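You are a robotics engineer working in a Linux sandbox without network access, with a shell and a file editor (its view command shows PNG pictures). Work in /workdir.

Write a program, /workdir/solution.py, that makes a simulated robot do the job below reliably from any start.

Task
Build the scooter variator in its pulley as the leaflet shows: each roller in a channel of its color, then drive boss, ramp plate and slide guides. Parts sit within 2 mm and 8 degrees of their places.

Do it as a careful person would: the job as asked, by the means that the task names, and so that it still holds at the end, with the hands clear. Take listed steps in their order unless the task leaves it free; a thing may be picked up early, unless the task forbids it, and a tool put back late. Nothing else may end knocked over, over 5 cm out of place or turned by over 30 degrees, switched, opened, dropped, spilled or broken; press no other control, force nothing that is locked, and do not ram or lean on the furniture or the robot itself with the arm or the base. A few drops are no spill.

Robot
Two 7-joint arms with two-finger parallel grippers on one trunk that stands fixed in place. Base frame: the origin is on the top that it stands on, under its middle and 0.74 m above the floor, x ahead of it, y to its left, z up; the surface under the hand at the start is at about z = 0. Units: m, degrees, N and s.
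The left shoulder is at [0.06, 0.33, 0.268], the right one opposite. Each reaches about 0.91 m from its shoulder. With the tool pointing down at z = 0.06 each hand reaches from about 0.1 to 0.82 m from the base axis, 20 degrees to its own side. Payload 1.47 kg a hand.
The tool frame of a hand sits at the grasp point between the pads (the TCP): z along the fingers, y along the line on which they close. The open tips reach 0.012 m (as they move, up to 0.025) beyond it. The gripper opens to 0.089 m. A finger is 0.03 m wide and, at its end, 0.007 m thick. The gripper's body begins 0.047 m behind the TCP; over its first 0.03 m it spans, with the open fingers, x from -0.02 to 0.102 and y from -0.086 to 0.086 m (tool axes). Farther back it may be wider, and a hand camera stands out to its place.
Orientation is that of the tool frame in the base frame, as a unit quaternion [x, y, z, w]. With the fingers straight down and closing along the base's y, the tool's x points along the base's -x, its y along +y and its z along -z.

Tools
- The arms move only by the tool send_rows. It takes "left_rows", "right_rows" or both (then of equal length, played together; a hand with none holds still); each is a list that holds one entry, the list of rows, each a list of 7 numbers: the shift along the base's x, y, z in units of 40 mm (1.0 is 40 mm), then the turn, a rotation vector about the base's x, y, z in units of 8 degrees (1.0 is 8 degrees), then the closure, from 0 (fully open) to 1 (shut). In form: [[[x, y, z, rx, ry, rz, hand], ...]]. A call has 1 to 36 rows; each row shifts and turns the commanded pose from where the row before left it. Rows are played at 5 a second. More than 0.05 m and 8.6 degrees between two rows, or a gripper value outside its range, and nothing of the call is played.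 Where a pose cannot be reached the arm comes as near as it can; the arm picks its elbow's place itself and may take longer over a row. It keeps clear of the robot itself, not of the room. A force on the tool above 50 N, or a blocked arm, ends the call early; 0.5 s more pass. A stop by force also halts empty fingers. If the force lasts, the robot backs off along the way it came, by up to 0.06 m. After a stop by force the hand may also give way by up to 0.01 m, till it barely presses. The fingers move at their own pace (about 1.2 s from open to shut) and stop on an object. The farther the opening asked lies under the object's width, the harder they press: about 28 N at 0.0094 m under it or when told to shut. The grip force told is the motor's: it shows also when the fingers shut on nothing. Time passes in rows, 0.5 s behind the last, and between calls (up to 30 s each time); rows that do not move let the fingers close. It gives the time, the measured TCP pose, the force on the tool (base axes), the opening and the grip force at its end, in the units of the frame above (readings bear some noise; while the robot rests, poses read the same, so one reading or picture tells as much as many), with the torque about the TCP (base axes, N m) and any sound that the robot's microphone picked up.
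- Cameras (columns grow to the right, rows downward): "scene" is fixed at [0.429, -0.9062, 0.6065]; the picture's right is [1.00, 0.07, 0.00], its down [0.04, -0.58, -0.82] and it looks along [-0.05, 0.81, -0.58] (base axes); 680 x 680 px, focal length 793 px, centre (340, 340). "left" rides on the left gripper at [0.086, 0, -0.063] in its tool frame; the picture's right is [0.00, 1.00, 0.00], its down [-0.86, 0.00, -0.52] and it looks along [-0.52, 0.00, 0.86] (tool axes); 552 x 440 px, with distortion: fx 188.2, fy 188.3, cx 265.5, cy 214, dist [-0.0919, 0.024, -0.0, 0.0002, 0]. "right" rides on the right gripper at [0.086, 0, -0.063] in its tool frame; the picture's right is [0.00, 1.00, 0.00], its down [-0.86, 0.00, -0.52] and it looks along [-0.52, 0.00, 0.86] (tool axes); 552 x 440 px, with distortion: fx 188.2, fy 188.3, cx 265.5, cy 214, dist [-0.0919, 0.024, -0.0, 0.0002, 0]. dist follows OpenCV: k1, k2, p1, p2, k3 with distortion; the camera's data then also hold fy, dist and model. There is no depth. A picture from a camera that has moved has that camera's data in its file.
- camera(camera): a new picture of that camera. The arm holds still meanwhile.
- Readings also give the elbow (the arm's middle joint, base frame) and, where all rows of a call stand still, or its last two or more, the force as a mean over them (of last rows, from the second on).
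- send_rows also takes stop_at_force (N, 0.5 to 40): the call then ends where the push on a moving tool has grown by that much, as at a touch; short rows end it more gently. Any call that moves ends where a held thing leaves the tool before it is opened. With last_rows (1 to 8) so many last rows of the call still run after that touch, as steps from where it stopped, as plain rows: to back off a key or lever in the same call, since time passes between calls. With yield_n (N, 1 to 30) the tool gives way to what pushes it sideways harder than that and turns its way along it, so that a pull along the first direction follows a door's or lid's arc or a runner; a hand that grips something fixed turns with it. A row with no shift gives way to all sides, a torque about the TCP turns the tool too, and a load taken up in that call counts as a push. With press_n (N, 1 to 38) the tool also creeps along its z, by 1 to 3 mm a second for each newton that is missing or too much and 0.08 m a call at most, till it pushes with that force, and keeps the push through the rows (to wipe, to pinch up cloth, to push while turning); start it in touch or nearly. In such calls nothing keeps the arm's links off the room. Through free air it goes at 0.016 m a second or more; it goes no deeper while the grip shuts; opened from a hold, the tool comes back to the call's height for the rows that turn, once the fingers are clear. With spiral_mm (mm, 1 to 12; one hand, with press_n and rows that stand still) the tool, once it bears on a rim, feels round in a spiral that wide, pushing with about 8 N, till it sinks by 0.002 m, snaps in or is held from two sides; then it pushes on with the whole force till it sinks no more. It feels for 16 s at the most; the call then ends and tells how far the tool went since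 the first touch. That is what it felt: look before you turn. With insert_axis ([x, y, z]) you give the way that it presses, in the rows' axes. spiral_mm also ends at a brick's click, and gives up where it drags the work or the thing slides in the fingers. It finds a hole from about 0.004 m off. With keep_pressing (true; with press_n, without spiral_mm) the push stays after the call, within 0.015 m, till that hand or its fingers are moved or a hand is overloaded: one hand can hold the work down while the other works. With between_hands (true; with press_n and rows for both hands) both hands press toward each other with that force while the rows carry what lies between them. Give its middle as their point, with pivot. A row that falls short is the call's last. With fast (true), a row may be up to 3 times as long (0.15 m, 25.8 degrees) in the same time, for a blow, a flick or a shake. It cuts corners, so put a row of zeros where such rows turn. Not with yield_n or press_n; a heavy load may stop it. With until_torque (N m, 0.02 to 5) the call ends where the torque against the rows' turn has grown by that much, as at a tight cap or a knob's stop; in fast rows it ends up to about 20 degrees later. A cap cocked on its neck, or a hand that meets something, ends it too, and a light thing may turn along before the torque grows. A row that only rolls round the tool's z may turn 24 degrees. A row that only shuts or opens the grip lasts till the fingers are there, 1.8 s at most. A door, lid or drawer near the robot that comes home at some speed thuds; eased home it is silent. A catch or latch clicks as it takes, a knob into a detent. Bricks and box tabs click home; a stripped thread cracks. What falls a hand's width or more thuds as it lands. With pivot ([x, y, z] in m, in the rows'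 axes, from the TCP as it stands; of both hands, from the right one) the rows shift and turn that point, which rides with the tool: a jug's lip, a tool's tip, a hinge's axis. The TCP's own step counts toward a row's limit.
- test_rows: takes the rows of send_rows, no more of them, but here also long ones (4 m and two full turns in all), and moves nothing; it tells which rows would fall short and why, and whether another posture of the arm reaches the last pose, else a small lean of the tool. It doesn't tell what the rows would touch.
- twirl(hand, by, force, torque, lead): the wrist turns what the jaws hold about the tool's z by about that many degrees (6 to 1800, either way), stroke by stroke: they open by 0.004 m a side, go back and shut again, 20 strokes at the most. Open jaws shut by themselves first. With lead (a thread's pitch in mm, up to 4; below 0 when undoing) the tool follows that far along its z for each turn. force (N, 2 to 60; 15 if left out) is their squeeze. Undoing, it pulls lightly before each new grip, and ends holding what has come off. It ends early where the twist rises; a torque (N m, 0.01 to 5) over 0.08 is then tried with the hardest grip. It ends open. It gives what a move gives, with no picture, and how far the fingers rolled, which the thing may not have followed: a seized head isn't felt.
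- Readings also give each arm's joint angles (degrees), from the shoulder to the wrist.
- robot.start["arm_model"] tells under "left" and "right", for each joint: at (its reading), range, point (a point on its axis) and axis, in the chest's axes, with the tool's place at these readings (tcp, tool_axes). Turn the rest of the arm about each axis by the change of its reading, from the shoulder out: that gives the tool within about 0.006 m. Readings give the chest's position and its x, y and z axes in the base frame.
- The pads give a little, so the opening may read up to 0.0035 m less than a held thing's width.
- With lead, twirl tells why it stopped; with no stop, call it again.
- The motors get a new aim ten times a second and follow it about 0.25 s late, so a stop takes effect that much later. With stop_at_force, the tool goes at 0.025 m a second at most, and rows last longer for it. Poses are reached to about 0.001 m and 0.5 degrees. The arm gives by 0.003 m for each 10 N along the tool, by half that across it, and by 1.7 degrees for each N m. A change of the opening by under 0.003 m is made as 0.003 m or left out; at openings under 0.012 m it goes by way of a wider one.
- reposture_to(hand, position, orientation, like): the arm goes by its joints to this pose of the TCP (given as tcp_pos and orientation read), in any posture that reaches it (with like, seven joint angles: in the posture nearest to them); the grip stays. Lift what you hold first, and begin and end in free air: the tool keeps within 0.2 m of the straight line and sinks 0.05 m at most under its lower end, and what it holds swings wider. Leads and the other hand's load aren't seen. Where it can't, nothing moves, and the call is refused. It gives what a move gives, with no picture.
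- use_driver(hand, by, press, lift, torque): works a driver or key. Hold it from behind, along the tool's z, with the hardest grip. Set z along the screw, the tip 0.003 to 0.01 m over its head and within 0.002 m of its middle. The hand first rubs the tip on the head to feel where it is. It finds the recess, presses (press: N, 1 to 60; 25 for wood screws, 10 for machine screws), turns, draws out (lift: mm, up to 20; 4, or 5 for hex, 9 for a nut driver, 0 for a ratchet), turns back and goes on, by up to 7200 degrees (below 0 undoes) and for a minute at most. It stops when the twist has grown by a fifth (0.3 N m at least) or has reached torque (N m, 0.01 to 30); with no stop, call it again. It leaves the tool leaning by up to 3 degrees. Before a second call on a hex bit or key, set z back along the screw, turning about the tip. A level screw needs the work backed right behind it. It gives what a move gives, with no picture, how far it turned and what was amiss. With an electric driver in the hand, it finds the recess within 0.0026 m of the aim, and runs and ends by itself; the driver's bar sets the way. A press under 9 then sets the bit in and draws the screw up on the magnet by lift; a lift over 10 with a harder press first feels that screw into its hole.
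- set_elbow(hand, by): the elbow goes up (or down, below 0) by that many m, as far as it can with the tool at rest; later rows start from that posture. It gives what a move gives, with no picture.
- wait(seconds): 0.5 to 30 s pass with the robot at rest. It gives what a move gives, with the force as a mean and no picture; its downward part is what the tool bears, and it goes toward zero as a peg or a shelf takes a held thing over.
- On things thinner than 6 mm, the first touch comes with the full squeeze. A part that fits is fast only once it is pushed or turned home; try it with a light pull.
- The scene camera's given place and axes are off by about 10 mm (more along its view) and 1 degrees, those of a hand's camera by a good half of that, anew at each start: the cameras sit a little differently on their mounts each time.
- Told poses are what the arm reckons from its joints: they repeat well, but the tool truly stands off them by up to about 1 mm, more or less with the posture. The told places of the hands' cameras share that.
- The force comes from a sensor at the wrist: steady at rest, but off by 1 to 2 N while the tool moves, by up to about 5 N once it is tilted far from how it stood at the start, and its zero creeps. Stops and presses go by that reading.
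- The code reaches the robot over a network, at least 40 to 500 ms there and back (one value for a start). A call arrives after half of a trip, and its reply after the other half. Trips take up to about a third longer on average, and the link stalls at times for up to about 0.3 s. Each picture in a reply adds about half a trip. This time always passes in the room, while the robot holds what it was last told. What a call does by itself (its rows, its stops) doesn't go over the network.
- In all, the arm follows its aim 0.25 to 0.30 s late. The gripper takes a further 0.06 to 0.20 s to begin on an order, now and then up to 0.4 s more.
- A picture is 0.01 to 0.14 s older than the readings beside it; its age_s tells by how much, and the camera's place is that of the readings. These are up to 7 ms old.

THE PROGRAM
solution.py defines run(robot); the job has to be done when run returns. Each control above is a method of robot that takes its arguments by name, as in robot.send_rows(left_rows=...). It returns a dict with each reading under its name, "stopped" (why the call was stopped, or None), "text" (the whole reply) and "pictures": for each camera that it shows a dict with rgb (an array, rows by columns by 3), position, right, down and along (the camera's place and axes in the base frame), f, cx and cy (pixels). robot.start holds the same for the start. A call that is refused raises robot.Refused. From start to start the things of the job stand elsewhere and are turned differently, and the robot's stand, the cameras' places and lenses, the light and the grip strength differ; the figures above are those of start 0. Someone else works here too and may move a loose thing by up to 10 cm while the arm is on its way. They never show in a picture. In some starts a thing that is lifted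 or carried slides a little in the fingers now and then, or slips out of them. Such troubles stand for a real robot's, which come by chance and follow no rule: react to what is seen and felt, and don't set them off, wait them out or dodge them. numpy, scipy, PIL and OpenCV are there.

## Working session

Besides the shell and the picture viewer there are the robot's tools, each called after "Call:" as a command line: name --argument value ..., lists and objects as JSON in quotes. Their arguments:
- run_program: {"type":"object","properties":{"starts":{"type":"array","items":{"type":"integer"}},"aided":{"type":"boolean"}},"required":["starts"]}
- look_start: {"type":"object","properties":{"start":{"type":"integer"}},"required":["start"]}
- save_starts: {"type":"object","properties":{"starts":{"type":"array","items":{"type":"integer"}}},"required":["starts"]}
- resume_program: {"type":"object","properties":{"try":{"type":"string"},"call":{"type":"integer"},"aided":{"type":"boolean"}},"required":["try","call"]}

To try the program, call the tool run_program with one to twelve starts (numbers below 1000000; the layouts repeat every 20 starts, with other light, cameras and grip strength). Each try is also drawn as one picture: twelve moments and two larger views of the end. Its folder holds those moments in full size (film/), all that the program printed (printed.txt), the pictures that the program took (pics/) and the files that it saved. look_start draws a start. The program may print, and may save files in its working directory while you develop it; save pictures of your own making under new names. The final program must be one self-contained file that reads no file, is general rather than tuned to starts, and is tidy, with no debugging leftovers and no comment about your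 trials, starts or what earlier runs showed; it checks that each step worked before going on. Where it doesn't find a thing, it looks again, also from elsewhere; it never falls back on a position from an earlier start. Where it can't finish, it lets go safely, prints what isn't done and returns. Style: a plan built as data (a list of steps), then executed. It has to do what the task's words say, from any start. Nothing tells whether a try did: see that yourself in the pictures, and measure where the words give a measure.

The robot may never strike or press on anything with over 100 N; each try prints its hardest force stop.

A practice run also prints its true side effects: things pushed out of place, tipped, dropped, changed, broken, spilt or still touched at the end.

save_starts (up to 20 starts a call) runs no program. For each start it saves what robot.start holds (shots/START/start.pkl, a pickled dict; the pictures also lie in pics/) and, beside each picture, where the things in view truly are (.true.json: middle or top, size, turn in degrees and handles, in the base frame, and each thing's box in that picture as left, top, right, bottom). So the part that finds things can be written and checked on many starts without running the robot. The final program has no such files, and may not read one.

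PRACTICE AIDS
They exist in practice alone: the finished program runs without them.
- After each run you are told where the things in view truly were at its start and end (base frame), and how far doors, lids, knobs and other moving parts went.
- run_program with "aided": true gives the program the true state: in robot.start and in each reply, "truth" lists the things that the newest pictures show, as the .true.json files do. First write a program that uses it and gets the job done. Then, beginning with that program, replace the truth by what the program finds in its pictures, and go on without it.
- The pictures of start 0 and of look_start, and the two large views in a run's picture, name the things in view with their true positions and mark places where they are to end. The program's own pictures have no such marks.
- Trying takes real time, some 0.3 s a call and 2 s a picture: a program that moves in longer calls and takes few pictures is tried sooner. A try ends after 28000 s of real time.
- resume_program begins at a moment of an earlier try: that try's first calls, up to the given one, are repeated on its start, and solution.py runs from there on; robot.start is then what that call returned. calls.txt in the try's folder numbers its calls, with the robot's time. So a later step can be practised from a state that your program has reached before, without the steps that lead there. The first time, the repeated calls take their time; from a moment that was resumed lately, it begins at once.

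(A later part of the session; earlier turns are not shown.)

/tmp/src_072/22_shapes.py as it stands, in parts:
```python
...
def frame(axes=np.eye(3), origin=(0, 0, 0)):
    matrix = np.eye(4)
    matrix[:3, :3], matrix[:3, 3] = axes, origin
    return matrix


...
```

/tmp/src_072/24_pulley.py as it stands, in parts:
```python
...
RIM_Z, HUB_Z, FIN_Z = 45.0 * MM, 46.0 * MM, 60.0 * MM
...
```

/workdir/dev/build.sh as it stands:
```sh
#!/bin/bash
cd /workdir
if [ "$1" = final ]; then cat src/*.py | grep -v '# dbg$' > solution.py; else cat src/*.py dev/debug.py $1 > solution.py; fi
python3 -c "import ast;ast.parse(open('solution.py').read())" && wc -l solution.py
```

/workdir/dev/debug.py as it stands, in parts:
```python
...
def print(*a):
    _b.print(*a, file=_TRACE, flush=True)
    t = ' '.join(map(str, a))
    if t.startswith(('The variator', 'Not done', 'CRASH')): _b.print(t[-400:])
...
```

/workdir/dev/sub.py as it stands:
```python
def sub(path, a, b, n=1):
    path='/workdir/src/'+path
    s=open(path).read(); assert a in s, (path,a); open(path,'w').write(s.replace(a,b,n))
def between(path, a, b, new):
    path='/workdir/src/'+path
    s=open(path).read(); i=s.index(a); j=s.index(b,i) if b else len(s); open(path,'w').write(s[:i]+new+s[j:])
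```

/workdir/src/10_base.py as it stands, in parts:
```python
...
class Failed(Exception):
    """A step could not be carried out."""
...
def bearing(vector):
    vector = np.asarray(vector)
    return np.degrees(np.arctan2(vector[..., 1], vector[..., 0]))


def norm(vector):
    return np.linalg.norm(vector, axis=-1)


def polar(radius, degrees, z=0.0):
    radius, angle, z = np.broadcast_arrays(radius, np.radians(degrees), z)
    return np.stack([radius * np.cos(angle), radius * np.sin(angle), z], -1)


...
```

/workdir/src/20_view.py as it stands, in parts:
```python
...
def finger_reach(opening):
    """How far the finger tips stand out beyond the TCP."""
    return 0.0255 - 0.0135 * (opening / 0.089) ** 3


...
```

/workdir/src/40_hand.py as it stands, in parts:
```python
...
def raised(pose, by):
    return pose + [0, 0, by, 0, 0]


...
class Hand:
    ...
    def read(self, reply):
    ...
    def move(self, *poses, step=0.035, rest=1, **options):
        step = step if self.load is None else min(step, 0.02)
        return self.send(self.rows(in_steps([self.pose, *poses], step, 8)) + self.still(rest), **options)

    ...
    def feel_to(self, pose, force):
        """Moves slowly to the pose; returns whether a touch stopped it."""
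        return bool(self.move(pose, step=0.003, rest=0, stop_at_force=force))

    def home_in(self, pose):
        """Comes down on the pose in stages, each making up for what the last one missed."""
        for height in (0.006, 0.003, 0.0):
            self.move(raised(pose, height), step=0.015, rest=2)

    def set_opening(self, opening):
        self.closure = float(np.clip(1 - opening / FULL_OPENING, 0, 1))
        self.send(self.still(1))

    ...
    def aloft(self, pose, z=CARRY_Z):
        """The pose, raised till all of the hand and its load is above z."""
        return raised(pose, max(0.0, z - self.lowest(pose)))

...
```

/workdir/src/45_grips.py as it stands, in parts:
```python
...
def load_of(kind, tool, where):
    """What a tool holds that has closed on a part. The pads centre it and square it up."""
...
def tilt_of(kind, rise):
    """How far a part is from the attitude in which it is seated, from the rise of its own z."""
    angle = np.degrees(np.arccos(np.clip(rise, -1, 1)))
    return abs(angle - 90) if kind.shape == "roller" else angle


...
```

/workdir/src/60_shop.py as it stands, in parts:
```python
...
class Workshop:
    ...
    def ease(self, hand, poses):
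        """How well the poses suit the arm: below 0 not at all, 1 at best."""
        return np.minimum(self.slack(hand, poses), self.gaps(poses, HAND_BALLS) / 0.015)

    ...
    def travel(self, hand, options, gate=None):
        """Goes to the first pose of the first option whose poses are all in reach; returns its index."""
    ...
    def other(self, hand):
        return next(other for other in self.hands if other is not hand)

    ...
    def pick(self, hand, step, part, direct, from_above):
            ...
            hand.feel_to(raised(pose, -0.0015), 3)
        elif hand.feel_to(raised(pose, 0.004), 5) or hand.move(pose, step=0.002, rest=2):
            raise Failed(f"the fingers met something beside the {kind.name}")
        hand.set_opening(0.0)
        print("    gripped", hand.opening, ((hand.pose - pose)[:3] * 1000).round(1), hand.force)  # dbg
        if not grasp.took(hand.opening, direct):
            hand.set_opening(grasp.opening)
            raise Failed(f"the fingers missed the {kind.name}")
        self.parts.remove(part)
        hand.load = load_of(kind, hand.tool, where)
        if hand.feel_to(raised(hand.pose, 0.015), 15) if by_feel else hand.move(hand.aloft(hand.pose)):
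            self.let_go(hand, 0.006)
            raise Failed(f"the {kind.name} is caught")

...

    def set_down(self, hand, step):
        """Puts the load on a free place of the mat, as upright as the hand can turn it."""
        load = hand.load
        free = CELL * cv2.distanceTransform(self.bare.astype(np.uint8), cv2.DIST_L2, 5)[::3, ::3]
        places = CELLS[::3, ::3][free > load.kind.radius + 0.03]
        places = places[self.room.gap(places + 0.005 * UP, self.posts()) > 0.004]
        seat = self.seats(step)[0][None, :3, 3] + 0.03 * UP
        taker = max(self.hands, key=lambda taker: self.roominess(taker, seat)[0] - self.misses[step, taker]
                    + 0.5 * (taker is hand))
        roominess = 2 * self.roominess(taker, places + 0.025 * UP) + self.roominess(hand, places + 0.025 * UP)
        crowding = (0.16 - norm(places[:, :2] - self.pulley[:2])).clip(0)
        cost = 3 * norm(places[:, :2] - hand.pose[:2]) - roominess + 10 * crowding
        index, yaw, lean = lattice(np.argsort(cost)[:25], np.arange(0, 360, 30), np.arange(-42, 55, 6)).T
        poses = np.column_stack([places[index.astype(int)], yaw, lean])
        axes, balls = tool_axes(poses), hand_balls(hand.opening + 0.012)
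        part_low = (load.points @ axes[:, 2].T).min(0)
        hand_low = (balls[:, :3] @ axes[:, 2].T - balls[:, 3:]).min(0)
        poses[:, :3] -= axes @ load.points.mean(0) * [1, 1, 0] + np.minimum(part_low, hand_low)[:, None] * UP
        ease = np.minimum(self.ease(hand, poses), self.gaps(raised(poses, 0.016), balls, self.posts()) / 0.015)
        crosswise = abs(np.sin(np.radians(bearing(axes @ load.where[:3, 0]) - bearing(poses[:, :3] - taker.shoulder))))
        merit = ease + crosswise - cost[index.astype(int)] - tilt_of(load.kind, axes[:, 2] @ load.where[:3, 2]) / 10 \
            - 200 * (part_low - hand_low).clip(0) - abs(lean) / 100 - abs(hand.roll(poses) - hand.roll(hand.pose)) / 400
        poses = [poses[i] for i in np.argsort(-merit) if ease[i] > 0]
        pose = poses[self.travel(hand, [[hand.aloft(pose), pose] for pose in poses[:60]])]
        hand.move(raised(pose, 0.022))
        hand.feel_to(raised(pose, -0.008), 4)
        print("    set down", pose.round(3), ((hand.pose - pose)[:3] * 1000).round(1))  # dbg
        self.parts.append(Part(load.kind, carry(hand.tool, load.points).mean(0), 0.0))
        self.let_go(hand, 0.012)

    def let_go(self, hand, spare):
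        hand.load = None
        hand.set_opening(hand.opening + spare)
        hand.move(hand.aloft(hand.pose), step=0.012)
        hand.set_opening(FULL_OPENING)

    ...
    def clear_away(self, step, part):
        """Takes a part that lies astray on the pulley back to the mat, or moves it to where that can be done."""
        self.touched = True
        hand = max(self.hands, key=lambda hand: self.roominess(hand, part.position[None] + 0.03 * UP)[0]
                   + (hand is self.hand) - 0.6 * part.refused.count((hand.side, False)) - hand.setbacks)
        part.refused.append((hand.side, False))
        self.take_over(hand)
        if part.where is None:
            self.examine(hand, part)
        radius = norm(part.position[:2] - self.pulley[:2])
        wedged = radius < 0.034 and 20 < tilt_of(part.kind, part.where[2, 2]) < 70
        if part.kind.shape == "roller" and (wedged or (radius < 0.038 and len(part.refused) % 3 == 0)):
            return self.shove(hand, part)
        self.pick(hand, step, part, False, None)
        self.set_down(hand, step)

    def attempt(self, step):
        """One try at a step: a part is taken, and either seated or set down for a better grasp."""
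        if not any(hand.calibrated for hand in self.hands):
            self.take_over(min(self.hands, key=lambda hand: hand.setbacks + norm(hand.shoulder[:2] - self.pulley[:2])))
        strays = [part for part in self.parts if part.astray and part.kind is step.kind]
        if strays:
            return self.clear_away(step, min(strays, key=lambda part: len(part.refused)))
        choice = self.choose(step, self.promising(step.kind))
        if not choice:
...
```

```bash
cd /workdir; cat src/40_hand.py; cat dev/x_drop2.py; cat dev/res.sh
```

```text
# ---------------------------------------------------------------- moving a hand
# A pose is (x, y, z, yaw, lean): the TCP, the heading in which the camera looks, and the
# tool's turn from upright about the line on which the fingers close.

DOWN = np.diag([-1.0, 1.0, -1.0])
FULL_OPENING, FINGER_HALF_WIDTH, CARRY_Z, CLEAR_Z = 0.089, 0.015, 0.071, 0.12
UPPER_ARM, FOREARM, WRIST_OFFSET, FLANGE = 0.298, 0.351, 0.076, 0.247
HAND_BALLS = np.array([
    (0, 0, -0.07, 0.028), (0, 0.035, -0.07, 0.028), (0, -0.035, -0.07, 0.028),
    (0, 0.02, -0.105, 0.04), (0, -0.02, -0.105, 0.04), (0, 0, -0.15, 0.046), (0, 0, -0.2, 0.048),
    (0, 0, -0.25, 0.052), (0.088, 0, -0.068, 0.024), (0.06, 0, -0.09, 0.014),
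    (-0.042, 0.015, -0.09, 0.027), (-0.042, -0.015, -0.09, 0.027)])


def tool_axes(poses):
    return turn("z", poses[..., 3]) @ DOWN @ turn("y", poses[..., 4])


def tool_frame(pose):
    return frame(tool_axes(pose), pose[:3])


def pose_of(tool):
    yaw = bearing(tool[:3, 1]) - 90
    return np.r_[tool[:3, 3], wrap(yaw), np.degrees(np.arctan2(-tool[:3, 2] @ polar(1, yaw), -tool[2, 2]))]


def raised(pose, by):
    return pose + [0, 0, by, 0, 0]


def alike(pose, other):
    return (abs(wrap(pose - other)) < [0.015, 0.015, 0.015, 45, 10]).all()


def hand_balls(opening):
    """Balls (x, y, z, radius) in the tool frame that together cover the hand."""
    pad, tip = opening / 2, finger_reach(opening)
    finger = [(x, pad + radius, tip - back, radius)
              for radius, back, count in ((0.0005, 0.0005, 2), (0.0035, 0.0035, 6), (0.0045, 0.011, 5),
                                          (0.007, 0.019, 3), (0.008, 0.032, 2))
              for x in np.linspace(-1, 1, count) * (FINGER_HALF_WIDTH - radius)]
    finger.append((0, pad + 0.018, tip - 0.055, 0.017))
    return np.vstack([HAND_BALLS, finger, np.multiply(finger, [1, -1, 1, 1])])


def ball_centres(poses, balls):
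    return poses[..., None, :3] + balls[:, :3] @ np.swapaxes(tool_axes(poses), -1, -2)


def in_steps(poses, step, degrees):
    """The way through the poses, from the first on, in steps no longer than these."""
    result = []
    for start, end in zip(poses, poses[1:]):
        change = np.r_[end[:3] - start[:3], wrap(end[3:] - start[3:])]
        count = int(np.ceil(max(norm(change[:3]) / step, norm(change[3:]) / degrees, 1)))
        result.append(start + change * np.arange(1, count + 1)[:, None] / count)
    return np.vstack(result)


def arc(centre, start, end, past_back, least, most=np.inf):
    """Points from start to end that wind round the centre, within these radii between the ends."""
    offsets = np.array([start, end]) - centre
    first, sweep = bearing(offsets[0]), bearing(offsets[1]) - bearing(offsets[0])
    sweep -= past_back * np.copysign(360, sweep)
    share = np.linspace(0, 1, max(5, int(abs(sweep) / 25) + 2))
    radii = norm(offsets[0]) * (1 - share) + norm(offsets[1]) * share
    radii[1:-1] = radii[1:-1].clip(least, most)
    return centre + polar(radii, first + sweep * share)[:, :2]


class Hand:
    def __init__(self, robot, side):
        self.robot, self.side, self.shoulder = robot, side, SHOULDERS[side]
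        self.mount, self.calibrated = np.zeros(6), False
        self.setbacks = 0       # how often it has failed to take over the work
        self.closure = 0.0
        self.load = None        # the Load between the fingers
        self.read(robot.start)

    def read(self, reply):
        orientation = Rotation.from_quat(reply[f"{self.side}_orientation"])
        self.tool = frame(orientation.as_matrix(), reply[f"{self.side}_tcp_pos"])
        self.pose = pose_of(self.tool)
        self.opening, self.joints = reply[f"{self.side}_gripper_width"], reply[f"{self.side}_joint angles"]
        self.force = np.array(reply[f"{self.side}_wrist_force"])  # dbg
        if self.load and (self.opening < 0.006 or "left the tool" in (reply["stopped"] or "")):
            name, self.load = self.load.kind.name, None
            raise Failed(f"the {name} slipped out of the fingers")

    def view_in(self, reply):
        return View(reply["pictures"][self.side], self.mount, self.tool, self.opening)

    def look(self):
        return self.view_in(self.robot.camera(camera=self.side))

    def rows(self, poses):
        axes = Rotation.from_matrix(np.concatenate([[self.tool[:3, :3]], tool_axes(poses)]))
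        shifts = np.diff(np.vstack([self.pose[:3], poses[:, :3]]), axis=0) / 0.04
        turns = (axes[1:] * axes[:-1].inv()).as_rotvec(degrees=True) / 8
        return np.column_stack([shifts, turns, np.full(len(poses), self.closure)]).tolist()

    def send(self, rows, **options):
        """Plays the rows; returns why the robot stopped early, if it did."""
        for first in range(0, len(rows), 36):
            reply = self.robot.send_rows(**{f"{self.side}_rows": [rows[first:first + 36]]}, **options)
            self.read(reply)
            if reply["stopped"]:
                return reply["stopped"]

    def still(self, count):
        return [[0.0] * 6 + [self.closure]] * count

    def move(self, *poses, step=0.035, rest=1, **options):
        step = step if self.load is None else min(step, 0.02)
        return self.send(self.rows(in_steps([self.pose, *poses], step, 8)) + self.still(rest), **options)

    def follow(self, way):
        """Goes along a way through free air, in legs if the hand is empty; returns whether it arrived."""
        poses = in_steps([self.pose, *way], 0.035, 8)
        for leg in [way] if self.load else np.array_split(poses, np.ceil(len(poses) / 10)):
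            if self.move(*leg):
                return False
            if abs(self.joints[2]) > 15 and not self.load and self.lowest(self.pose) > CARRY_Z + 0.012:
                self.raise_elbow()
        return norm(self.pose[:3] - way[-1, :3]) < 0.008

    def raise_elbow(self):
        """Brings the elbow, which strays aside as the arm moves, back over the line to the wrist."""
        posture = np.multiply(self.joints, [1, 1, 0, 1, 0, 1, 1]) + self.joints[2] * np.eye(7)[0]
        orientation = Rotation.from_matrix(self.tool[:3, :3]).as_quat()
        with suppress(self.robot.Refused):
            self.read(self.robot.reposture_to(hand=self.side, position=self.pose[:3].tolist(),
                                              orientation=orientation.tolist(), like=posture.tolist()))

    def feel_to(self, pose, force):
        """Moves slowly to the pose; returns whether a touch stopped it."""
        return bool(self.move(pose, step=0.003, rest=0, stop_at_force=force))

    def home_in(self, pose):
        """Comes down on the pose in stages, each making up for what the last one missed."""
        for height in (0.006, 0.003, 0.0):
            self.move(raised(pose, height), step=0.015, rest=2)

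    def set_opening(self, opening):
        self.closure = float(np.clip(1 - opening / FULL_OPENING, 0, 1))
        self.send(self.still(1))

    def reaches(self, poses):
        rows = self.rows(np.array(poses))
        return "every row is in reach" in self.robot.test_rows(**{f"{self.side}_rows": [rows]})["text"].lower()

    def roll(self, poses):
        """The wrist's last joint, roughly: 0 has the camera on the side away from the shoulder."""
        return wrap(poses[..., 3] - bearing(poses[..., :3] - self.shoulder) - 180)

    def winding(self):
        """The present roll; near half a turn, only the joint tells which way round it goes."""
        joint = self.joints[6] * np.sign(self.shoulder[1])
        return joint + wrap(self.roll(self.pose) - joint)

    def wrist(self, poses):
        """With the elbow up: the wrist's place from the shoulder, and the shoulder's from the tool's axis."""
        along = tool_axes(poses)[..., 2]
        inward = self.shoulder - (poses[..., :3] - FLANGE * along)
        aside = inward - (inward * along).sum(-1, keepdims=True) * along
        return WRIST_OFFSET * aside / norm(aside)[..., None] - inward, aside

    def elbow(self, poses):
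        wrist, _ = self.wrist(poses)
        stretch = norm(wrist)
        opening = np.arccos(np.clip((UPPER_ARM ** 2 + stretch ** 2 - FOREARM ** 2) / (2 * UPPER_ARM * stretch), -1, 1))
        rise = np.arcsin(wrist[..., 2] / stretch) + opening
        return self.shoulder + polar(UPPER_ARM * np.cos(rise), bearing(wrist), UPPER_ARM * np.sin(rise))

    def slack(self, poses):
        """How far the poses are from the arm's limits: below 0 is out of reach, 1 is easy."""
        (wrist, aside), axes = self.wrist(poses), tool_axes(poses)
        roll = np.degrees(np.arccos(np.clip(-(axes[..., 0] * aside).sum(-1) / norm(aside), -1, 1)))
        forearm, tool = (np.degrees(np.arctan2(-way[..., 2], (way * polar(1, bearing(wrist))).sum(-1)))
                         for way in (self.shoulder + wrist - self.elbow(poses), axes[..., 2]))
        bend = wrap(tool - forearm)     # a wrist that gets straight flips over
        return np.minimum.reduce([(norm(wrist) - 0.135) / 0.04, (0.642 - norm(wrist)) / 0.04, (156 - roll) / 40,
                                  (norm(aside) - 0.12) / 0.04, (bend - 22) / 12, np.ones_like(roll)])

    def balls(self):
        balls = hand_balls(FULL_OPENING * (1 - self.closure) if self.load is None else self.opening)
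        return balls if self.load is None else np.vstack([balls, self.load.balls()])

    def lowest(self, pose):
        balls = self.balls()
        return (ball_centres(pose, balls)[:, 2] - balls[:, 3]).min()

    def aloft(self, pose, z=CARRY_Z):
        """The pose, raised till all of the hand and its load is above z."""
        return raised(pose, max(0.0, z - self.lowest(pose)))

    def ways(self, start, goal, gate=None):
        """Ways that lead up, across and down to the goal: round the shoulder, or straight.

        With a gate (centre, radius), the first ones stay outside that circle for as long as they can."""
        for height in (CARRY_Z, 0.15, 0.29):
            ends = np.array([self.aloft(start, height), self.aloft(goal, height)])
            wide, close, tight = (arc(self.shoulder[:2], *ends[:, :2], False, *radii)
                                  for radii in ((0.23, np.inf), (0.23, 0.28), (0.17, 0.17)))
            tracks = [wide, np.linspace(*ends[:, :2], 5), close] + [tight] * (height > 0.2)
            if gate and height == CARRY_Z:
                centre, radius = gate
                entry = centre + polar(radius, bearing(goal[:2] - centre))[:2]
                rounds = [arc(centre, start[:2], entry, past_back, radius) for past_back in (False, True)]
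                tracks = [np.vstack([track, goal[:2]]) for track in sorted(rounds, key=len)] + tracks
            ends[:, 3] = self.roll(ends)
            for track in tracks:
                lengths = np.r_[0, np.cumsum(norm(np.diff(track, axis=0)) + 1e-6)]
                way = ends[0] + (ends[1] - ends[0]) * lengths[:, None] / lengths[-1]
                way[:, :2] = track
                way[:, 3] += bearing(way[:, :3] - self.shoulder) + 180
                yield np.vstack([way, goal])


_seat = Workshop.seat
_DROPPED = set()
def _dropping_seat(s, hand, step):
    rng = np.random.default_rng(int(abs(s.pulley[0]) * 1e7) + PLAN.index(step))
    if step in _DROPPED or rng.random() > _ODDS.get(step.kind.shape, 0):
        _DROPPED.add(step)
        return _seat(s, hand, step)
    _DROPPED.add(step)
    poses, merit = s.endings(hand, step, hand.load, hand.pose)
    order = [i for i in np.argsort(-merit) if np.isfinite(merit[i])]
    if step.kind in (BOSS, PLATE):
        off = polar(rng.uniform(0.0, 0.06), bearing(hand.pose[:2] - s.pulley[:2]))
    else:
        off = s.sector(step)[:3, :3] @ [rng.uniform(0, 0.04), rng.uniform(-0.001, 0.001), 0]
    off = np.r_[off, rng.uniform(-1, 1) * norm(off) * 400, 0]
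    s.travel(hand, [[hand.aloft(poses[i] + off)] for i in order])
    print('    TEST DROP?', step, (off[:2] * 1000).round(), (norm(off[:2]) * 1000).round())
    hand.load = None
    hand.set_opening(hand.opening + 0.01)
    hand.move(raised(hand.pose, 0.05), rest=5)
    hand.look()
    for t in _LOG[-1]['truth']:
        d = carry(np.linalg.inv(pulley_frame(s.pulley)), t['centre'])
        if t['name'] == step.kind.name and norm(d[:2]) < 0.2: print('    LANDED? r %.0f a %.0f z %.0f tilt %s yaw %.0f' % (norm(d[:2]) * 1e3, bearing(d), d[2] * 1e3, t['tilt'], wrap(t['yaw'] - s.pulley[2])))
    raise Failed('test drop')
Workshop.seat = _dropping_seat
TRIES_PER_STEP = 6
#!/bin/bash
# res.sh RUN.START CALL [extra.py]
cd /workdir
python3 - "$@" <<'P' > /tmp/res.py
import sys,pickle,glob,base64
sys.path.insert(0,'/workdir/dev')
from vw import load
call=int(sys.argv[2])
d=load(sys.argv[1],'states.pkl')[call]
print('_BLOB=%r'%base64.b64encode(pickle.dumps(d)))
print('def _look_round(s):\n    _CALLS[0]=%d\n    _restore(s,_BLOB)\n    s.touched=True; s.settle(PLAN[0])\nWorkshop.look_round=_look_round'%call)
if len(sys.argv)>3: print(open(sys.argv[3]).read())
P
dev/build.sh /tmp/res.py
```

```bash
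cd /workdir; cat src/22_shapes.py | head -120; grep -n "HUB_Z\|RIM_Z\|FIN_Z" src/*.py | head -20; ls runs | tail -8; cat runs/079*/printed.txt | tail -30; cat src/45_grips.py
```

```text
# ---------------------------------------------------------------- the parts' shapes

NOTCH_END, NOTCH_HALF_WIDTH = 40.0, 5.35     # in mm, like all figures of the shapes


@dataclass
class Solid:
    """A band between two loops of points, with a shade label for each face."""
    lower: np.ndarray
    upper: np.ndarray
    sides: list
    ends: tuple
    hollow: bool = False    # a gap with a shade of its own, which hides nothing


def tube(radius, z0, z1, sides, ends, count=24):
    return Solid(ring(radius, z0, count) * MM, ring(radius, z1, count) * MM,
                 [sides[i * len(sides) // count] for i in range(count)], ends)


def slotted(back, half_width, half_slot, z):
    half = [(back, half_width), (7.5, half_width), (7.5, half_slot), (-0.8, half_slot)]
    return np.array([(x, -y, z) for x, y in half] + [(x, y, z) for x, y in half[::-1]]) * MM


def plate_outline(z):
    """The plate's rim, dipping at the six ramps, with a notch at 0, 120 and 240 degrees."""
    notch = [(r, side * NOTCH_HALF_WIDTH, z) for r, side in ((52.75, -1), (NOTCH_END, -1), (NOTCH_END, 1), (52.75, 1))]
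    angles = np.array([12, 17, 30, 43, 48, 60, 72, 77, 90, 103, 108])
    dips = 6.5 * (abs(wrap(angles - 30, 60)) < 15)
    third = np.vstack([notch, polar(53, angles, z - dips)])
    return np.vstack([third @ turn("z", angle).T for angle in (0, 120, 240)]) * MM


SLOT = np.array([(-0.8, -2.3, 0), (7.5, -2.3, 0), (7.5, 2.3, 0), (-0.8, 2.3, 0)]) * MM
GUIDE_SIDES = [1, 2, 5, 6, 7, 2, 3, 4]
SHAPES = {
    "roller": [tube(10, -7.5, 7.5, [1], (2, 2)),
               *(tube(7, z, z + 0.01, [3], (3, 3), 16) for z in (-7.51, 7.5)),
               *(tube(2.5, z, z + 0.01, [4], (4, 4), 8) for z in (-7.52, 7.51))],
    "boss": [tube(13, 0, 32.5, [1, 2, 3, 4, 5, 6], (7, 7)), tube(16, 32.5, 34, [7], (7, 8)),
             tube(10, 34, 48.5, [9, 10, 11, 12, 13, 14], (7, 7)), tube(9.3, 48.5, 50, [15], (7, 16)),
             tube(5.8, 50, 50.01, [17], (17, 17))],
    "plate": [Solid(plate_outline(6.5), plate_outline(9), [1] * 45, (1, 1)),
              tube(16, 9, 19, [1], (1, 1)), tube(11, 19, 19.01, [2], (2, 2))],
    "guide": [Solid(slotted(-4.7, 4.4, 3.1, 0), slotted(-5.5, 5.1, 2.2, 5), GUIDE_SIDES, (8, 8)),
              Solid(slotted(-7.5, 8.5, 2.2, 5), slotted(-7.5, 8.5, 2.2, 15), GUIDE_SIDES, (8, 9)),
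              Solid(SLOT, SLOT + 0.015 * UP, [10] * 4, (10, 10), hollow=True)],
}


def frame(axes=np.eye(3), origin=(0, 0, 0)):
    matrix = np.eye(4)
    matrix[:3, :3], matrix[:3, 3] = axes, origin
    return matrix


def carry(matrix, points):
    return np.asarray(points) @ matrix[:3, :3].T + matrix[:3, 3]


def corners(shape):
    return np.vstack([loop for solid in shape for loop in (solid.lower, solid.upper)])


class Window:
    """The part of a view round a shape, to be compared with drawings of that shape."""
    FINE = 5

    def __init__(self, view, image, shape, where, margin):
        self.view, self.shape = view, shape
        pixels = view.project(carry(where, corners(shape)))
        self.low = np.clip(pixels.min(0) - margin, 0, view.size - 2).astype(int)
        high = np.clip(pixels.max(0) + margin + 1, self.low + 2, view.size).astype(int)
        self.size = high - self.low
        crop = np.s_[self.low[1]:high[1], self.low[0]:high[0]]
        self.image = np.atleast_3d(image[crop]).astype(np.float32)
        outline = np.zeros(self.size[::-1], np.uint8)
        cv2.fillConvexPoly(outline, cv2.convexHull(np.int32(pixels - self.low)), 1)
        near = cv2.distanceTransform(1 - outline, cv2.DIST_L2, 3) <= margin
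        self.used = near & view.clear[crop]

    def labels(self, where):
        canvas = np.zeros(self.size[::-1] * self.FINE, np.uint8)
        eye = carry(np.linalg.inv(where), self.view.position)

        def drawing_order(solid):
            return not solid.hollow, -abs(eye[2] - (solid.lower + solid.upper)[:, 2].mean() / 2)

        for solid in sorted(self.shape, key=drawing_order):
            pixels = self.view.project(carry(where, [solid.lower, solid.upper]))
            lower, upper = np.rint(((pixels - self.low + 0.5) * self.FINE - 0.5) * 16).astype(np.int32)
            after = np.roll(np.arange(len(lower)), -1)
            middles = (solid.lower + solid.lower[after]) / 2
            normals = np.cross(solid.lower[after] - solid.lower, solid.upper - solid.lower)
            facing = ((eye - middles) * normals).sum(1) > 0
            for i in np.argsort(-norm(middles - eye)):
                if facing[i]:
                    quad = np.array([lower[i], lower[after[i]], upper[after[i]], upper[i]])
                    cv2.fillConvexPoly(canvas, quad, solid.sides[i], shift=4)
            if eye[2] < solid.lower[:, 2].min():
                cv2.fillPoly(canvas, [lower], solid.ends[0], shift=4)
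            if eye[2] > solid.upper[:, 2].max():
                cv2.fillPoly(canvas, [upper], solid.ends[1], shift=4)
        return canvas

    def blurred(self, image, sigma):
        return cv2.GaussianBlur(image, (0, 0), sigma).reshape(*self.used.shape, -1)[self.used]

    def drawing(self, labels, shades, sigma):
        shrunk = cv2.resize(shades[labels], tuple(self.size), interpolation=cv2.INTER_AREA)
        return self.blurred(shrunk, np.hypot(sigma, 0.5))

    def compare(self, where, sigma):
        """The shade of each face that fits best, and what then remains of the picture."""
        labels = self.labels(where)
        present = np.flatnonzero(np.bincount(labels.ravel()))
        cover = np.hstack([self.drawing(labels, np.float32(np.arange(20) == k), sigma) for k in present])
        seen = self.blurred(self.image, sigma)
        shades = np.zeros((20, seen.shape[1]), np.float32)
src/24_pulley.py:3:RIM_Z, HUB_Z, FIN_Z = 45.0 * MM, 46.0 * MM, 60.0 * MM
src/24_pulley.py:86:    return (walls | ((z < HUB_Z) & ((radius < 0.021) | (abs(radius - 0.058) < 0.003)))).any(1)
src/24_pulley.py:99:    on_rim = MARKS.points[:, 2] > RIM_Z - MM
src/24_pulley.py:157:        rim = np.vstack([polar(58.4 * MM, [-3.5, 0, 3.5], RIM_Z) @ t for t in turns])
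src/50_checks.py:88:    patches = [roller[roller[:, 2] > 0.038], lattice([0.0575, 0.0595], [-0.0055, 0.0055], [RIM_Z]),
src/50_checks.py:90:    due = np.uint8(view.without(stand_outline(spot, RIM_Z)).clear)
src/50_checks.py:110:        points = (poses[:, None, :3] + hull @ np.swapaxes(axes(poses), -1, -2)).clip([-1, -1, RIM_Z])
src/60_shop.py:49:        relief = [(0, 0, 0.06, 0.0405), (0, 0, 0.02, HUB_Z), *((0.0585, a, 0.002, RIM_Z) for a in range(0, 360, 5)),
src/60_shop.py:50:                  *((r, a, 0.0015, FIN_Z) for r, a in lattice([0.0475, 0.052, 0.056], FINS))]
src/60_shop.py:447:        start, end = polar([0.009, 0.027], heading, HUB_Z + finger_reach(0.0)) + [*self.pulley[:2], 0]
077_start182
077_start183
077_start187
077_start191
077_start193
077_start199
078_start193
079_start193
DOWN True [ 0.2  0.2 -0.8] [-0.1  0.6  1.3]
SHUT 0.02 [-0.1 -0.5  0.7] [-0.4  0.7  3.4]
AT r 40 a 60 z 43 tilt 48
UP 0.02
AT r 41 a 59 z 77 tilt 48
# ---------------------------------------------------------------- holding a part

@dataclass(frozen=True)
class Pinch:
    """A place where the pads can hold a part, in the part's frame."""
    width: float
    face: np.ndarray            # points midway between the two faces that the pads press on
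    depth: float                # how far the finger tips go beyond the middle of these
    line: tuple = None          # along which the fingers close; None is any line across the part's z
    collar: tuple = ()          # (radius, z) of rings that stand out beside the pads
    headings: tuple = tuple(range(0, 360, 30))      # from which it is taken if it stands and has no line
    askew: bool = False         # these hold however it lies, for it turns as the fingers close
    cost: float = 0.0
    give: float = 0.0015        # by how much the opening may read less than the width


def on_axis(low, high):
    return lattice([0], [0], np.linspace(low, high, 6)) * MM


# The first pinch of each shape is the one with which it is seated; those askew get it out of a tight spot.
ANY_HEADING = tuple(range(0, 360, 15))
PINCHES = {
    "roller": [Pinch(0.015, ring(0.0085, 0, 24), 0.0, (0, 0, 1)),
               Pinch(0.020, on_axis(-6, 6), 0.003, headings=ANY_HEADING),
               Pinch(0.018, on_axis(-6, 6) - [0, 0.0075, 0], 0.003, cost=4),
               Pinch(0.024, on_axis(-4, 4), 0.003, headings=ANY_HEADING, askew=True, cost=2)],
    "boss": [Pinch(0.020, on_axis(38, 47), 0.0065, collar=((0.016, 0.034),)),
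             Pinch(0.026, on_axis(4, 24), 0.004, collar=((0.016, 0.034),)),
             Pinch(0.032, on_axis(32.5, 34), 0.006),
             Pinch(0.050, ring(0.008, 0.025, 24), 0.004, (0, 0, 1), cost=2)],
    "plate": [Pinch(0.032, on_axis(12, 17), 0.004, collar=((0.021, 0.009), (0.028, 0.009)),
                    headings=tuple(lattice([0, 120, 240], [0, -25, 25]).sum(1)), give=0.0035)],
    "guide": [Pinch(0.017, lattice([-5, 0, 5], [0], [7, 10, 13]) * MM, 0.0035, (0, 1, 0)),
              Pinch(0.015, lattice([0], [-6, 0, 6], [7, 10, 13]) * MM, 0.0035, (1, 0, 0)),
              Pinch(0.015, lattice([-3, 1, 5], [-3.5, 3.5], [7.5]) * MM, 0.002, (0, 0, 1)),
              Pinch(0.022, on_axis(6, 12), 0.003, headings=ANY_HEADING, askew=True, cost=2)],
}
LEANS = (-22, -12, 0, 12, 24, 36, 50)


@dataclass
class Load:
    kind: Kind
    where: np.ndarray   # the part's frame in the tool frame

    @property
    def points(self):
        return carry(self.where, corners(self.kind.solids))

    def balls(self):
        return np.column_stack([self.points[::3], np.full(len(self.points[::3]), 0.001)])

    def pose_for(self, where):
        return pose_of(where @ np.linalg.inv(self.where))


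@dataclass
class Grasp:
    pose: np.ndarray
    pinch: Pinch
    opening: float

    def took(self, opening, squarely):
        """Whether fingers that stopped at this opening hold the part."""
        least, most = (-self.pinch.give, 0.0007) if squarely else (-0.011, 0.011)
        return opening > 0.007 and least < opening - self.pinch.width < most


def load_of(kind, tool, where):
    """What a tool holds that has closed on a part. The pads centre it and square it up."""
    held = np.linalg.inv(tool) @ where
    if kind.shape == "roller" and abs(held[1, 2]) > 0.9:
        held[:3, :3], held[1, 3] = DOWN @ LYING, 0.0
    elif where[2, 2] > 0.998 and abs(tool[2, 2]) > 0.999 and kind.shape != "roller":
        yaw = bearing(where[:3, 0]) - pose_of(tool)[3]
        held[:3, :3], held[1, 3] = DOWN @ turn("z", 90 * round(yaw / 90) if kind is GUIDE else yaw), 0.0
    return Load(kind, held)


def tilt_of(kind, rise):
    """How far a part is from the attitude in which it is seated, from the rise of its own z."""
    angle = np.degrees(np.arccos(np.clip(rise, -1, 1)))
    return abs(angle - 90) if kind.shape == "roller" else angle


def pinch_poses(kind, pinch, where, direct, astray):
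    """The poses that put the pads on a pinch, and how well each holds it.

    The direct ones hold the part so that it can go straight into the pulley."""
    if pinch.line is None:
        upright = abs(where[2, 2]) > 0.96
        headings = pinch.headings if upright or pinch.askew else (0, 180)
        yaws = bearing(where[:3, 0 if upright else 2]) + np.array(headings)
    else:
        line = where[:3, :3] @ pinch.line
        yaws = bearing(line) + np.array([90, -90] if abs(line[2]) < 0.45 else [])
    if not direct:
        choices = LEANS, span(0.01, 0.005), np.arange(-0.009, 0.003, 0.001) if astray else span(0.005, 0.0025)
    elif kind.shape == "roller":
        choices = LEANS[:-1], span(0.008, 0.004), [0, -0.002, -0.004]
    else:
        choices = [0], [0], [0]
    yaw, lean, aside, deeper = lattice(yaws, *choices).T
    reach, poses = finger_reach(pinch.width), np.column_stack([np.zeros((len(yaw), 3)), yaw, lean])
    axes = tool_axes(poses)
    offsets = np.column_stack([aside, 0 * aside, pinch.depth + deeper - reach])
    poses[:, :3] = carry(where, pinch.face.mean(0)) + np.einsum("nij,nj->ni", axes, offsets)

    def in_tool(points):
        return np.moveaxis((carry(where, points) - poses[:, None, :3]) @ axes, -1, 0)

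    x, _, z = in_tool(pinch.face)
    cover = ((abs(x) < FINGER_HALF_WIDTH - 0.0015) & (z < reach - 0.0018)).mean(1)
    for radius, height in pinch.collar:
        x, y, z = in_tool(ring(radius, height, 36))
        cover[((abs(x) < FINGER_HALF_WIDTH + 0.001) & (z < reach + 0.001) & (abs(y) > pinch.width / 2)).any(1)] = 0
    return poses[cover > 0.15], (2 * np.sqrt(cover) - 40 * abs(aside) - pinch.cost)[cover > 0.15]


def awkwardness(kind, pinch, where, poses):
    """For each grasp: how far from upright the part stays, and how far it falls, when set down at its best lean."""
    ups = tool_axes(lattice([0], [0], [0], [0], np.linspace(LEANS[0], LEANS[-1], 19)))[:, 2].T
    points = (carry(where, corners(kind.solids)[::5]) - poses[:, None, :3]) @ tool_axes(poses)
    tips = lattice([-FINGER_HALF_WIDTH, FINGER_HALF_WIDTH], [0], [finger_reach(pinch.width)])
    fall = ((points @ ups).min(1) - (tips @ ups).min(0)).clip(0)
    return (tilt_of(kind, where[:3, 2] @ tool_axes(poses) @ ups) / 15 + 130 * fall).min(1)


# ---------------------------------------------------------------- the seats

@dataclass(frozen=True)
class Seat:
    origin: tuple       # where the part's frame comes, for a seat at angle 0 in the pulley's frame
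    turns: tuple        # its axes there, all alike by its symmetry
    entry: float        # the height above that from which it can touch the pulley
    force: float        # with which it is felt into place
    leeway: float       # how far above its place it may be let go


SEATS = {
    "roller": Seat((0.038, 0, 0.045), tuple(turn("z", flip) @ turn("y", lean) @ LYING
                                            for flip in (0, 180) for lean in (0, 12, -12)), 0.008, 4, 0.0015),
    "boss": Seat((0, 0, 0.016), tuple(turn("z", range(0, 360, 30))), 0.033, 12, 0.018),
    "plate": Seat((0, 0, 0.0455), tuple(turn("z", FINS)), 0.017, 6, 0.0025),
    "guide": Seat((GUIDE_RADIUS, 0, 0.0487), (np.eye(3),), 0.014, 5, 0.0025),
}
```

```bash
cd /workdir; cat > /tmp/e.py <<'P'
exec(open('/workdir/dev/sub.py').read())
between('60_shop.py', '''        self.parts.remove(part)
        hand.load = load_of(kind, hand.tool, where)
''', '''    def set_down(self, hand, step):''', '''        self.lift(hand, part, where, by_feel)

    def scoop(self, hand, part):
        """Takes a roller that is wedged in a channel: from the hub, one finger draws it out against the other."""
        heading = self.pulley[2] + 60 * round((bearing(part.position[:2] - self.pulley[:2]) - self.pulley[2]) / 60)
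        middle = polar(0.041, heading, HUB_Z + finger_reach(0.048)) + [*self.pulley[:2], 0]
        poses = sorted((np.r_[middle, heading + aim, 0] for aim in (-90, 90)), key=lambda pose: -self.ease(hand, pose))
        hand.set_opening(0.048)
        pose = poses[self.travel(hand, [[raised(pose, 0.03), pose] for pose in poses])]
        hand.home_in(raised(pose, 0.005))
        if hand.feel_to(raised(pose, -0.003), 3) and hand.pose[2] > pose[2] + 0.002:
            raise Failed(f"the fingers met something beside the {part.kind.name}")
        hand.set_opening(0.0)
        print("    scooped", hand.opening, ((hand.pose - pose)[:3] * 1000).round(1), hand.force)  # dbg
        if not 0.012 < hand.opening < 0.026:
            hand.set_opening(hand.opening + 0.008)
            raise Failed(f"the fingers missed the {part.kind.name}")
        self.lift(hand, part, frame(part.where[:3, :3], (*middle[:2], part.where[2, 3] + 0.0015)), True)

    def lift(self, hand, part, where, by_feel):
        self.parts.remove(part)
        hand.load = load_of(part.kind, hand.tool, where)
        if hand.feel_to(raised(hand.pose, 0.015), 15) if by_feel else hand.move(hand.aloft(hand.pose)):
            self.let_go(hand, 0.006)
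            raise Failed(f"the {part.kind.name} is caught")

''')
between('60_shop.py', '''        radius = norm(part.position[:2] - self.pulley[:2])
        wedged''', '''    def attempt(self, step):''', '''        by_hub = part.kind.shape == "roller" and 0.02 < norm(part.position[:2] - self.pulley[:2]) < 0.04
        cocked = 20 < tilt_of(part.kind, part.where[2, 2]) < 70
        if by_hub and cocked != (len(part.refused) % 3 == 0):      # each third try is made the other way
            self.scoop(hand, part)
        else:
            self.pick(hand, step, part, False, None)
        self.set_down(hand, step)

''')
sub('60_shop.py', '"""Takes a part that lies astray on the pulley back to the mat, or moves it to where that can be done."""', '"""Takes a part that lies astray on the pulley back to the mat."""')
P
python3 /tmp/e.py; cat dev/sub.py; grep -n "def scoop" -B6 -A30 src/60_shop.py; grep -n "def clear_away" -A22 src/60_shop.py; python3 dev/ev.py 77 | grep -n -i "193" | head -5
```

```text
def sub(path, a, b, n=1):
    path='/workdir/src/'+path
    s=open(path).read(); assert a in s, (path,a); open(path,'w').write(s.replace(a,b,n))
def between(path, a, b, new):
    path='/workdir/src/'+path
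    s=open(path).read(); i=s.index(a); j=s.index(b,i) if b else len(s); open(path,'w').write(s[:i]+new+s[j:])
433-        print("    gripped", hand.opening, ((hand.pose - pose)[:3] * 1000).round(1), hand.force)  # dbg
434-        if not grasp.took(hand.opening, direct):
435-            hand.set_opening(grasp.opening)
436-            raise Failed(f"the fingers missed the {kind.name}")
437-        self.lift(hand, part, where, by_feel)
438-
439:    def scoop(self, hand, part):
440-        """Takes a roller that is wedged in a channel: from the hub, one finger draws it out against the other."""
441-        heading = self.pulley[2] + 60 * round((bearing(part.position[:2] - self.pulley[:2]) - self.pulley[2]) / 60)
442-        middle = polar(0.041, heading, HUB_Z + finger_reach(0.048)) + [*self.pulley[:2], 0]
443-        poses = sorted((np.r_[middle, heading + aim, 0] for aim in (-90, 90)), key=lambda pose: -self.ease(hand, pose))
444-        hand.set_opening(0.048)
445-        pose = poses[self.travel(hand, [[raised(pose, 0.03), pose] for pose in poses])]
446-        hand.home_in(raised(pose, 0.005))
447-        if hand.feel_to(raised(pose, -0.003), 3) and hand.pose[2] > pose[2] + 0.002:
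448-            raise Failed(f"the fingers met something beside the {part.kind.name}")
449-        hand.set_opening(0.0)
450-        print("    scooped", hand.opening, ((hand.pose - pose)[:3] * 1000).round(1), hand.force)  # dbg
451-        if not 0.012 < hand.opening < 0.026:
452-            hand.set_opening(hand.opening + 0.008)
453-            raise Failed(f"the fingers missed the {part.kind.name}")
454-        self.lift(hand, part, frame(part.where[:3, :3], (*middle[:2], part.where[2, 3] + 0.0015)), True)
455-
456-    def lift(self, hand, part, where, by_feel):
457-        self.parts.remove(part)
458-        hand.load = load_of(part.kind, hand.tool, where)
459-        if hand.feel_to(raised(hand.pose, 0.015), 15) if by_feel else hand.move(hand.aloft(hand.pose)):
460-            self.let_go(hand, 0.006)
461-            raise Failed(f"the {part.kind.name} is caught")
462-
463-    def set_down(self, hand, step):
464-        """Puts the load on a free place of the mat, as upright as the hand can turn it."""
465-        load = hand.load
466-        free = CELL * cv2.distanceTransform(self.bare.astype(np.uint8), cv2.DIST_L2, 5)[::3, ::3]
467-        places = CELLS[::3, ::3][free > load.kind.radius + 0.03]
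468-        places = places[self.room.gap(places + 0.005 * UP, self.posts()) > 0.004]
469-        seat = self.seats(step)[0][None, :3, 3] + 0.03 * UP
591:    def clear_away(self, step, part):
592-        """Takes a part that lies astray on the pulley back to the mat."""
593-        self.touched = True
594-        hand = max(self.hands, key=lambda hand: self.roominess(hand, part.position[None] + 0.03 * UP)[0]
595-                   + (hand is self.hand) - 0.6 * part.refused.count((hand.side, False)) - hand.setbacks)
596-        part.refused.append((hand.side, False))
597-        self.take_over(hand)
598-        if part.where is None:
599-            self.examine(hand, part)
600-        by_hub = part.kind.shape == "roller" and 0.02 < norm(part.position[:2] - self.pulley[:2]) < 0.04
601-        cocked = 20 < tilt_of(part.kind, part.where[2, 2]) < 70
602-        if by_hub and cocked != (len(part.refused) % 3 == 0):      # each third try is made the other way
603-            self.scoop(hand, part)
604-        else:
605-            self.pick(hand, step, part, False, None)
606-        self.set_down(hand, step)
607-
608-    def attempt(self, step):
609-        """One try at a step: a part is taken, and either seated or set down for a better grasp."""
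610-        if not any(hand.calibrated for hand in self.hands):
611-            self.take_over(min(self.hands, key=lambda hand: hand.setbacks + norm(hand.shoulder[:2] - self.pulley[:2])))
612-        strays = [part for part in self.parts if part.astray and part.kind is step.kind]
613-        if strays:
70:== 077_start193
```

```bash
cd /workdir; sed -e 's/rng.uniform(0, 0.04), rng.uniform(-0.001, 0.001)/rng.uniform(-0.006, 0.012), rng.uniform(-0.007, 0.007)/' -e 's/^TRIES_PER_STEP = 6/TRIES_PER_STEP = 10/' dev/x_drop2.py > /tmp/x.py; echo '_ODDS=dict(roller=0.5)' >> /tmp/x.py; echo 'PLAN[:] = PLAN[:6]' >> /tmp/x.py; dev/build.sh /tmp/x.py; python3 -c "import ast;ast.parse(open('solution.py').read())"
```

```text
2193 solution.py
```

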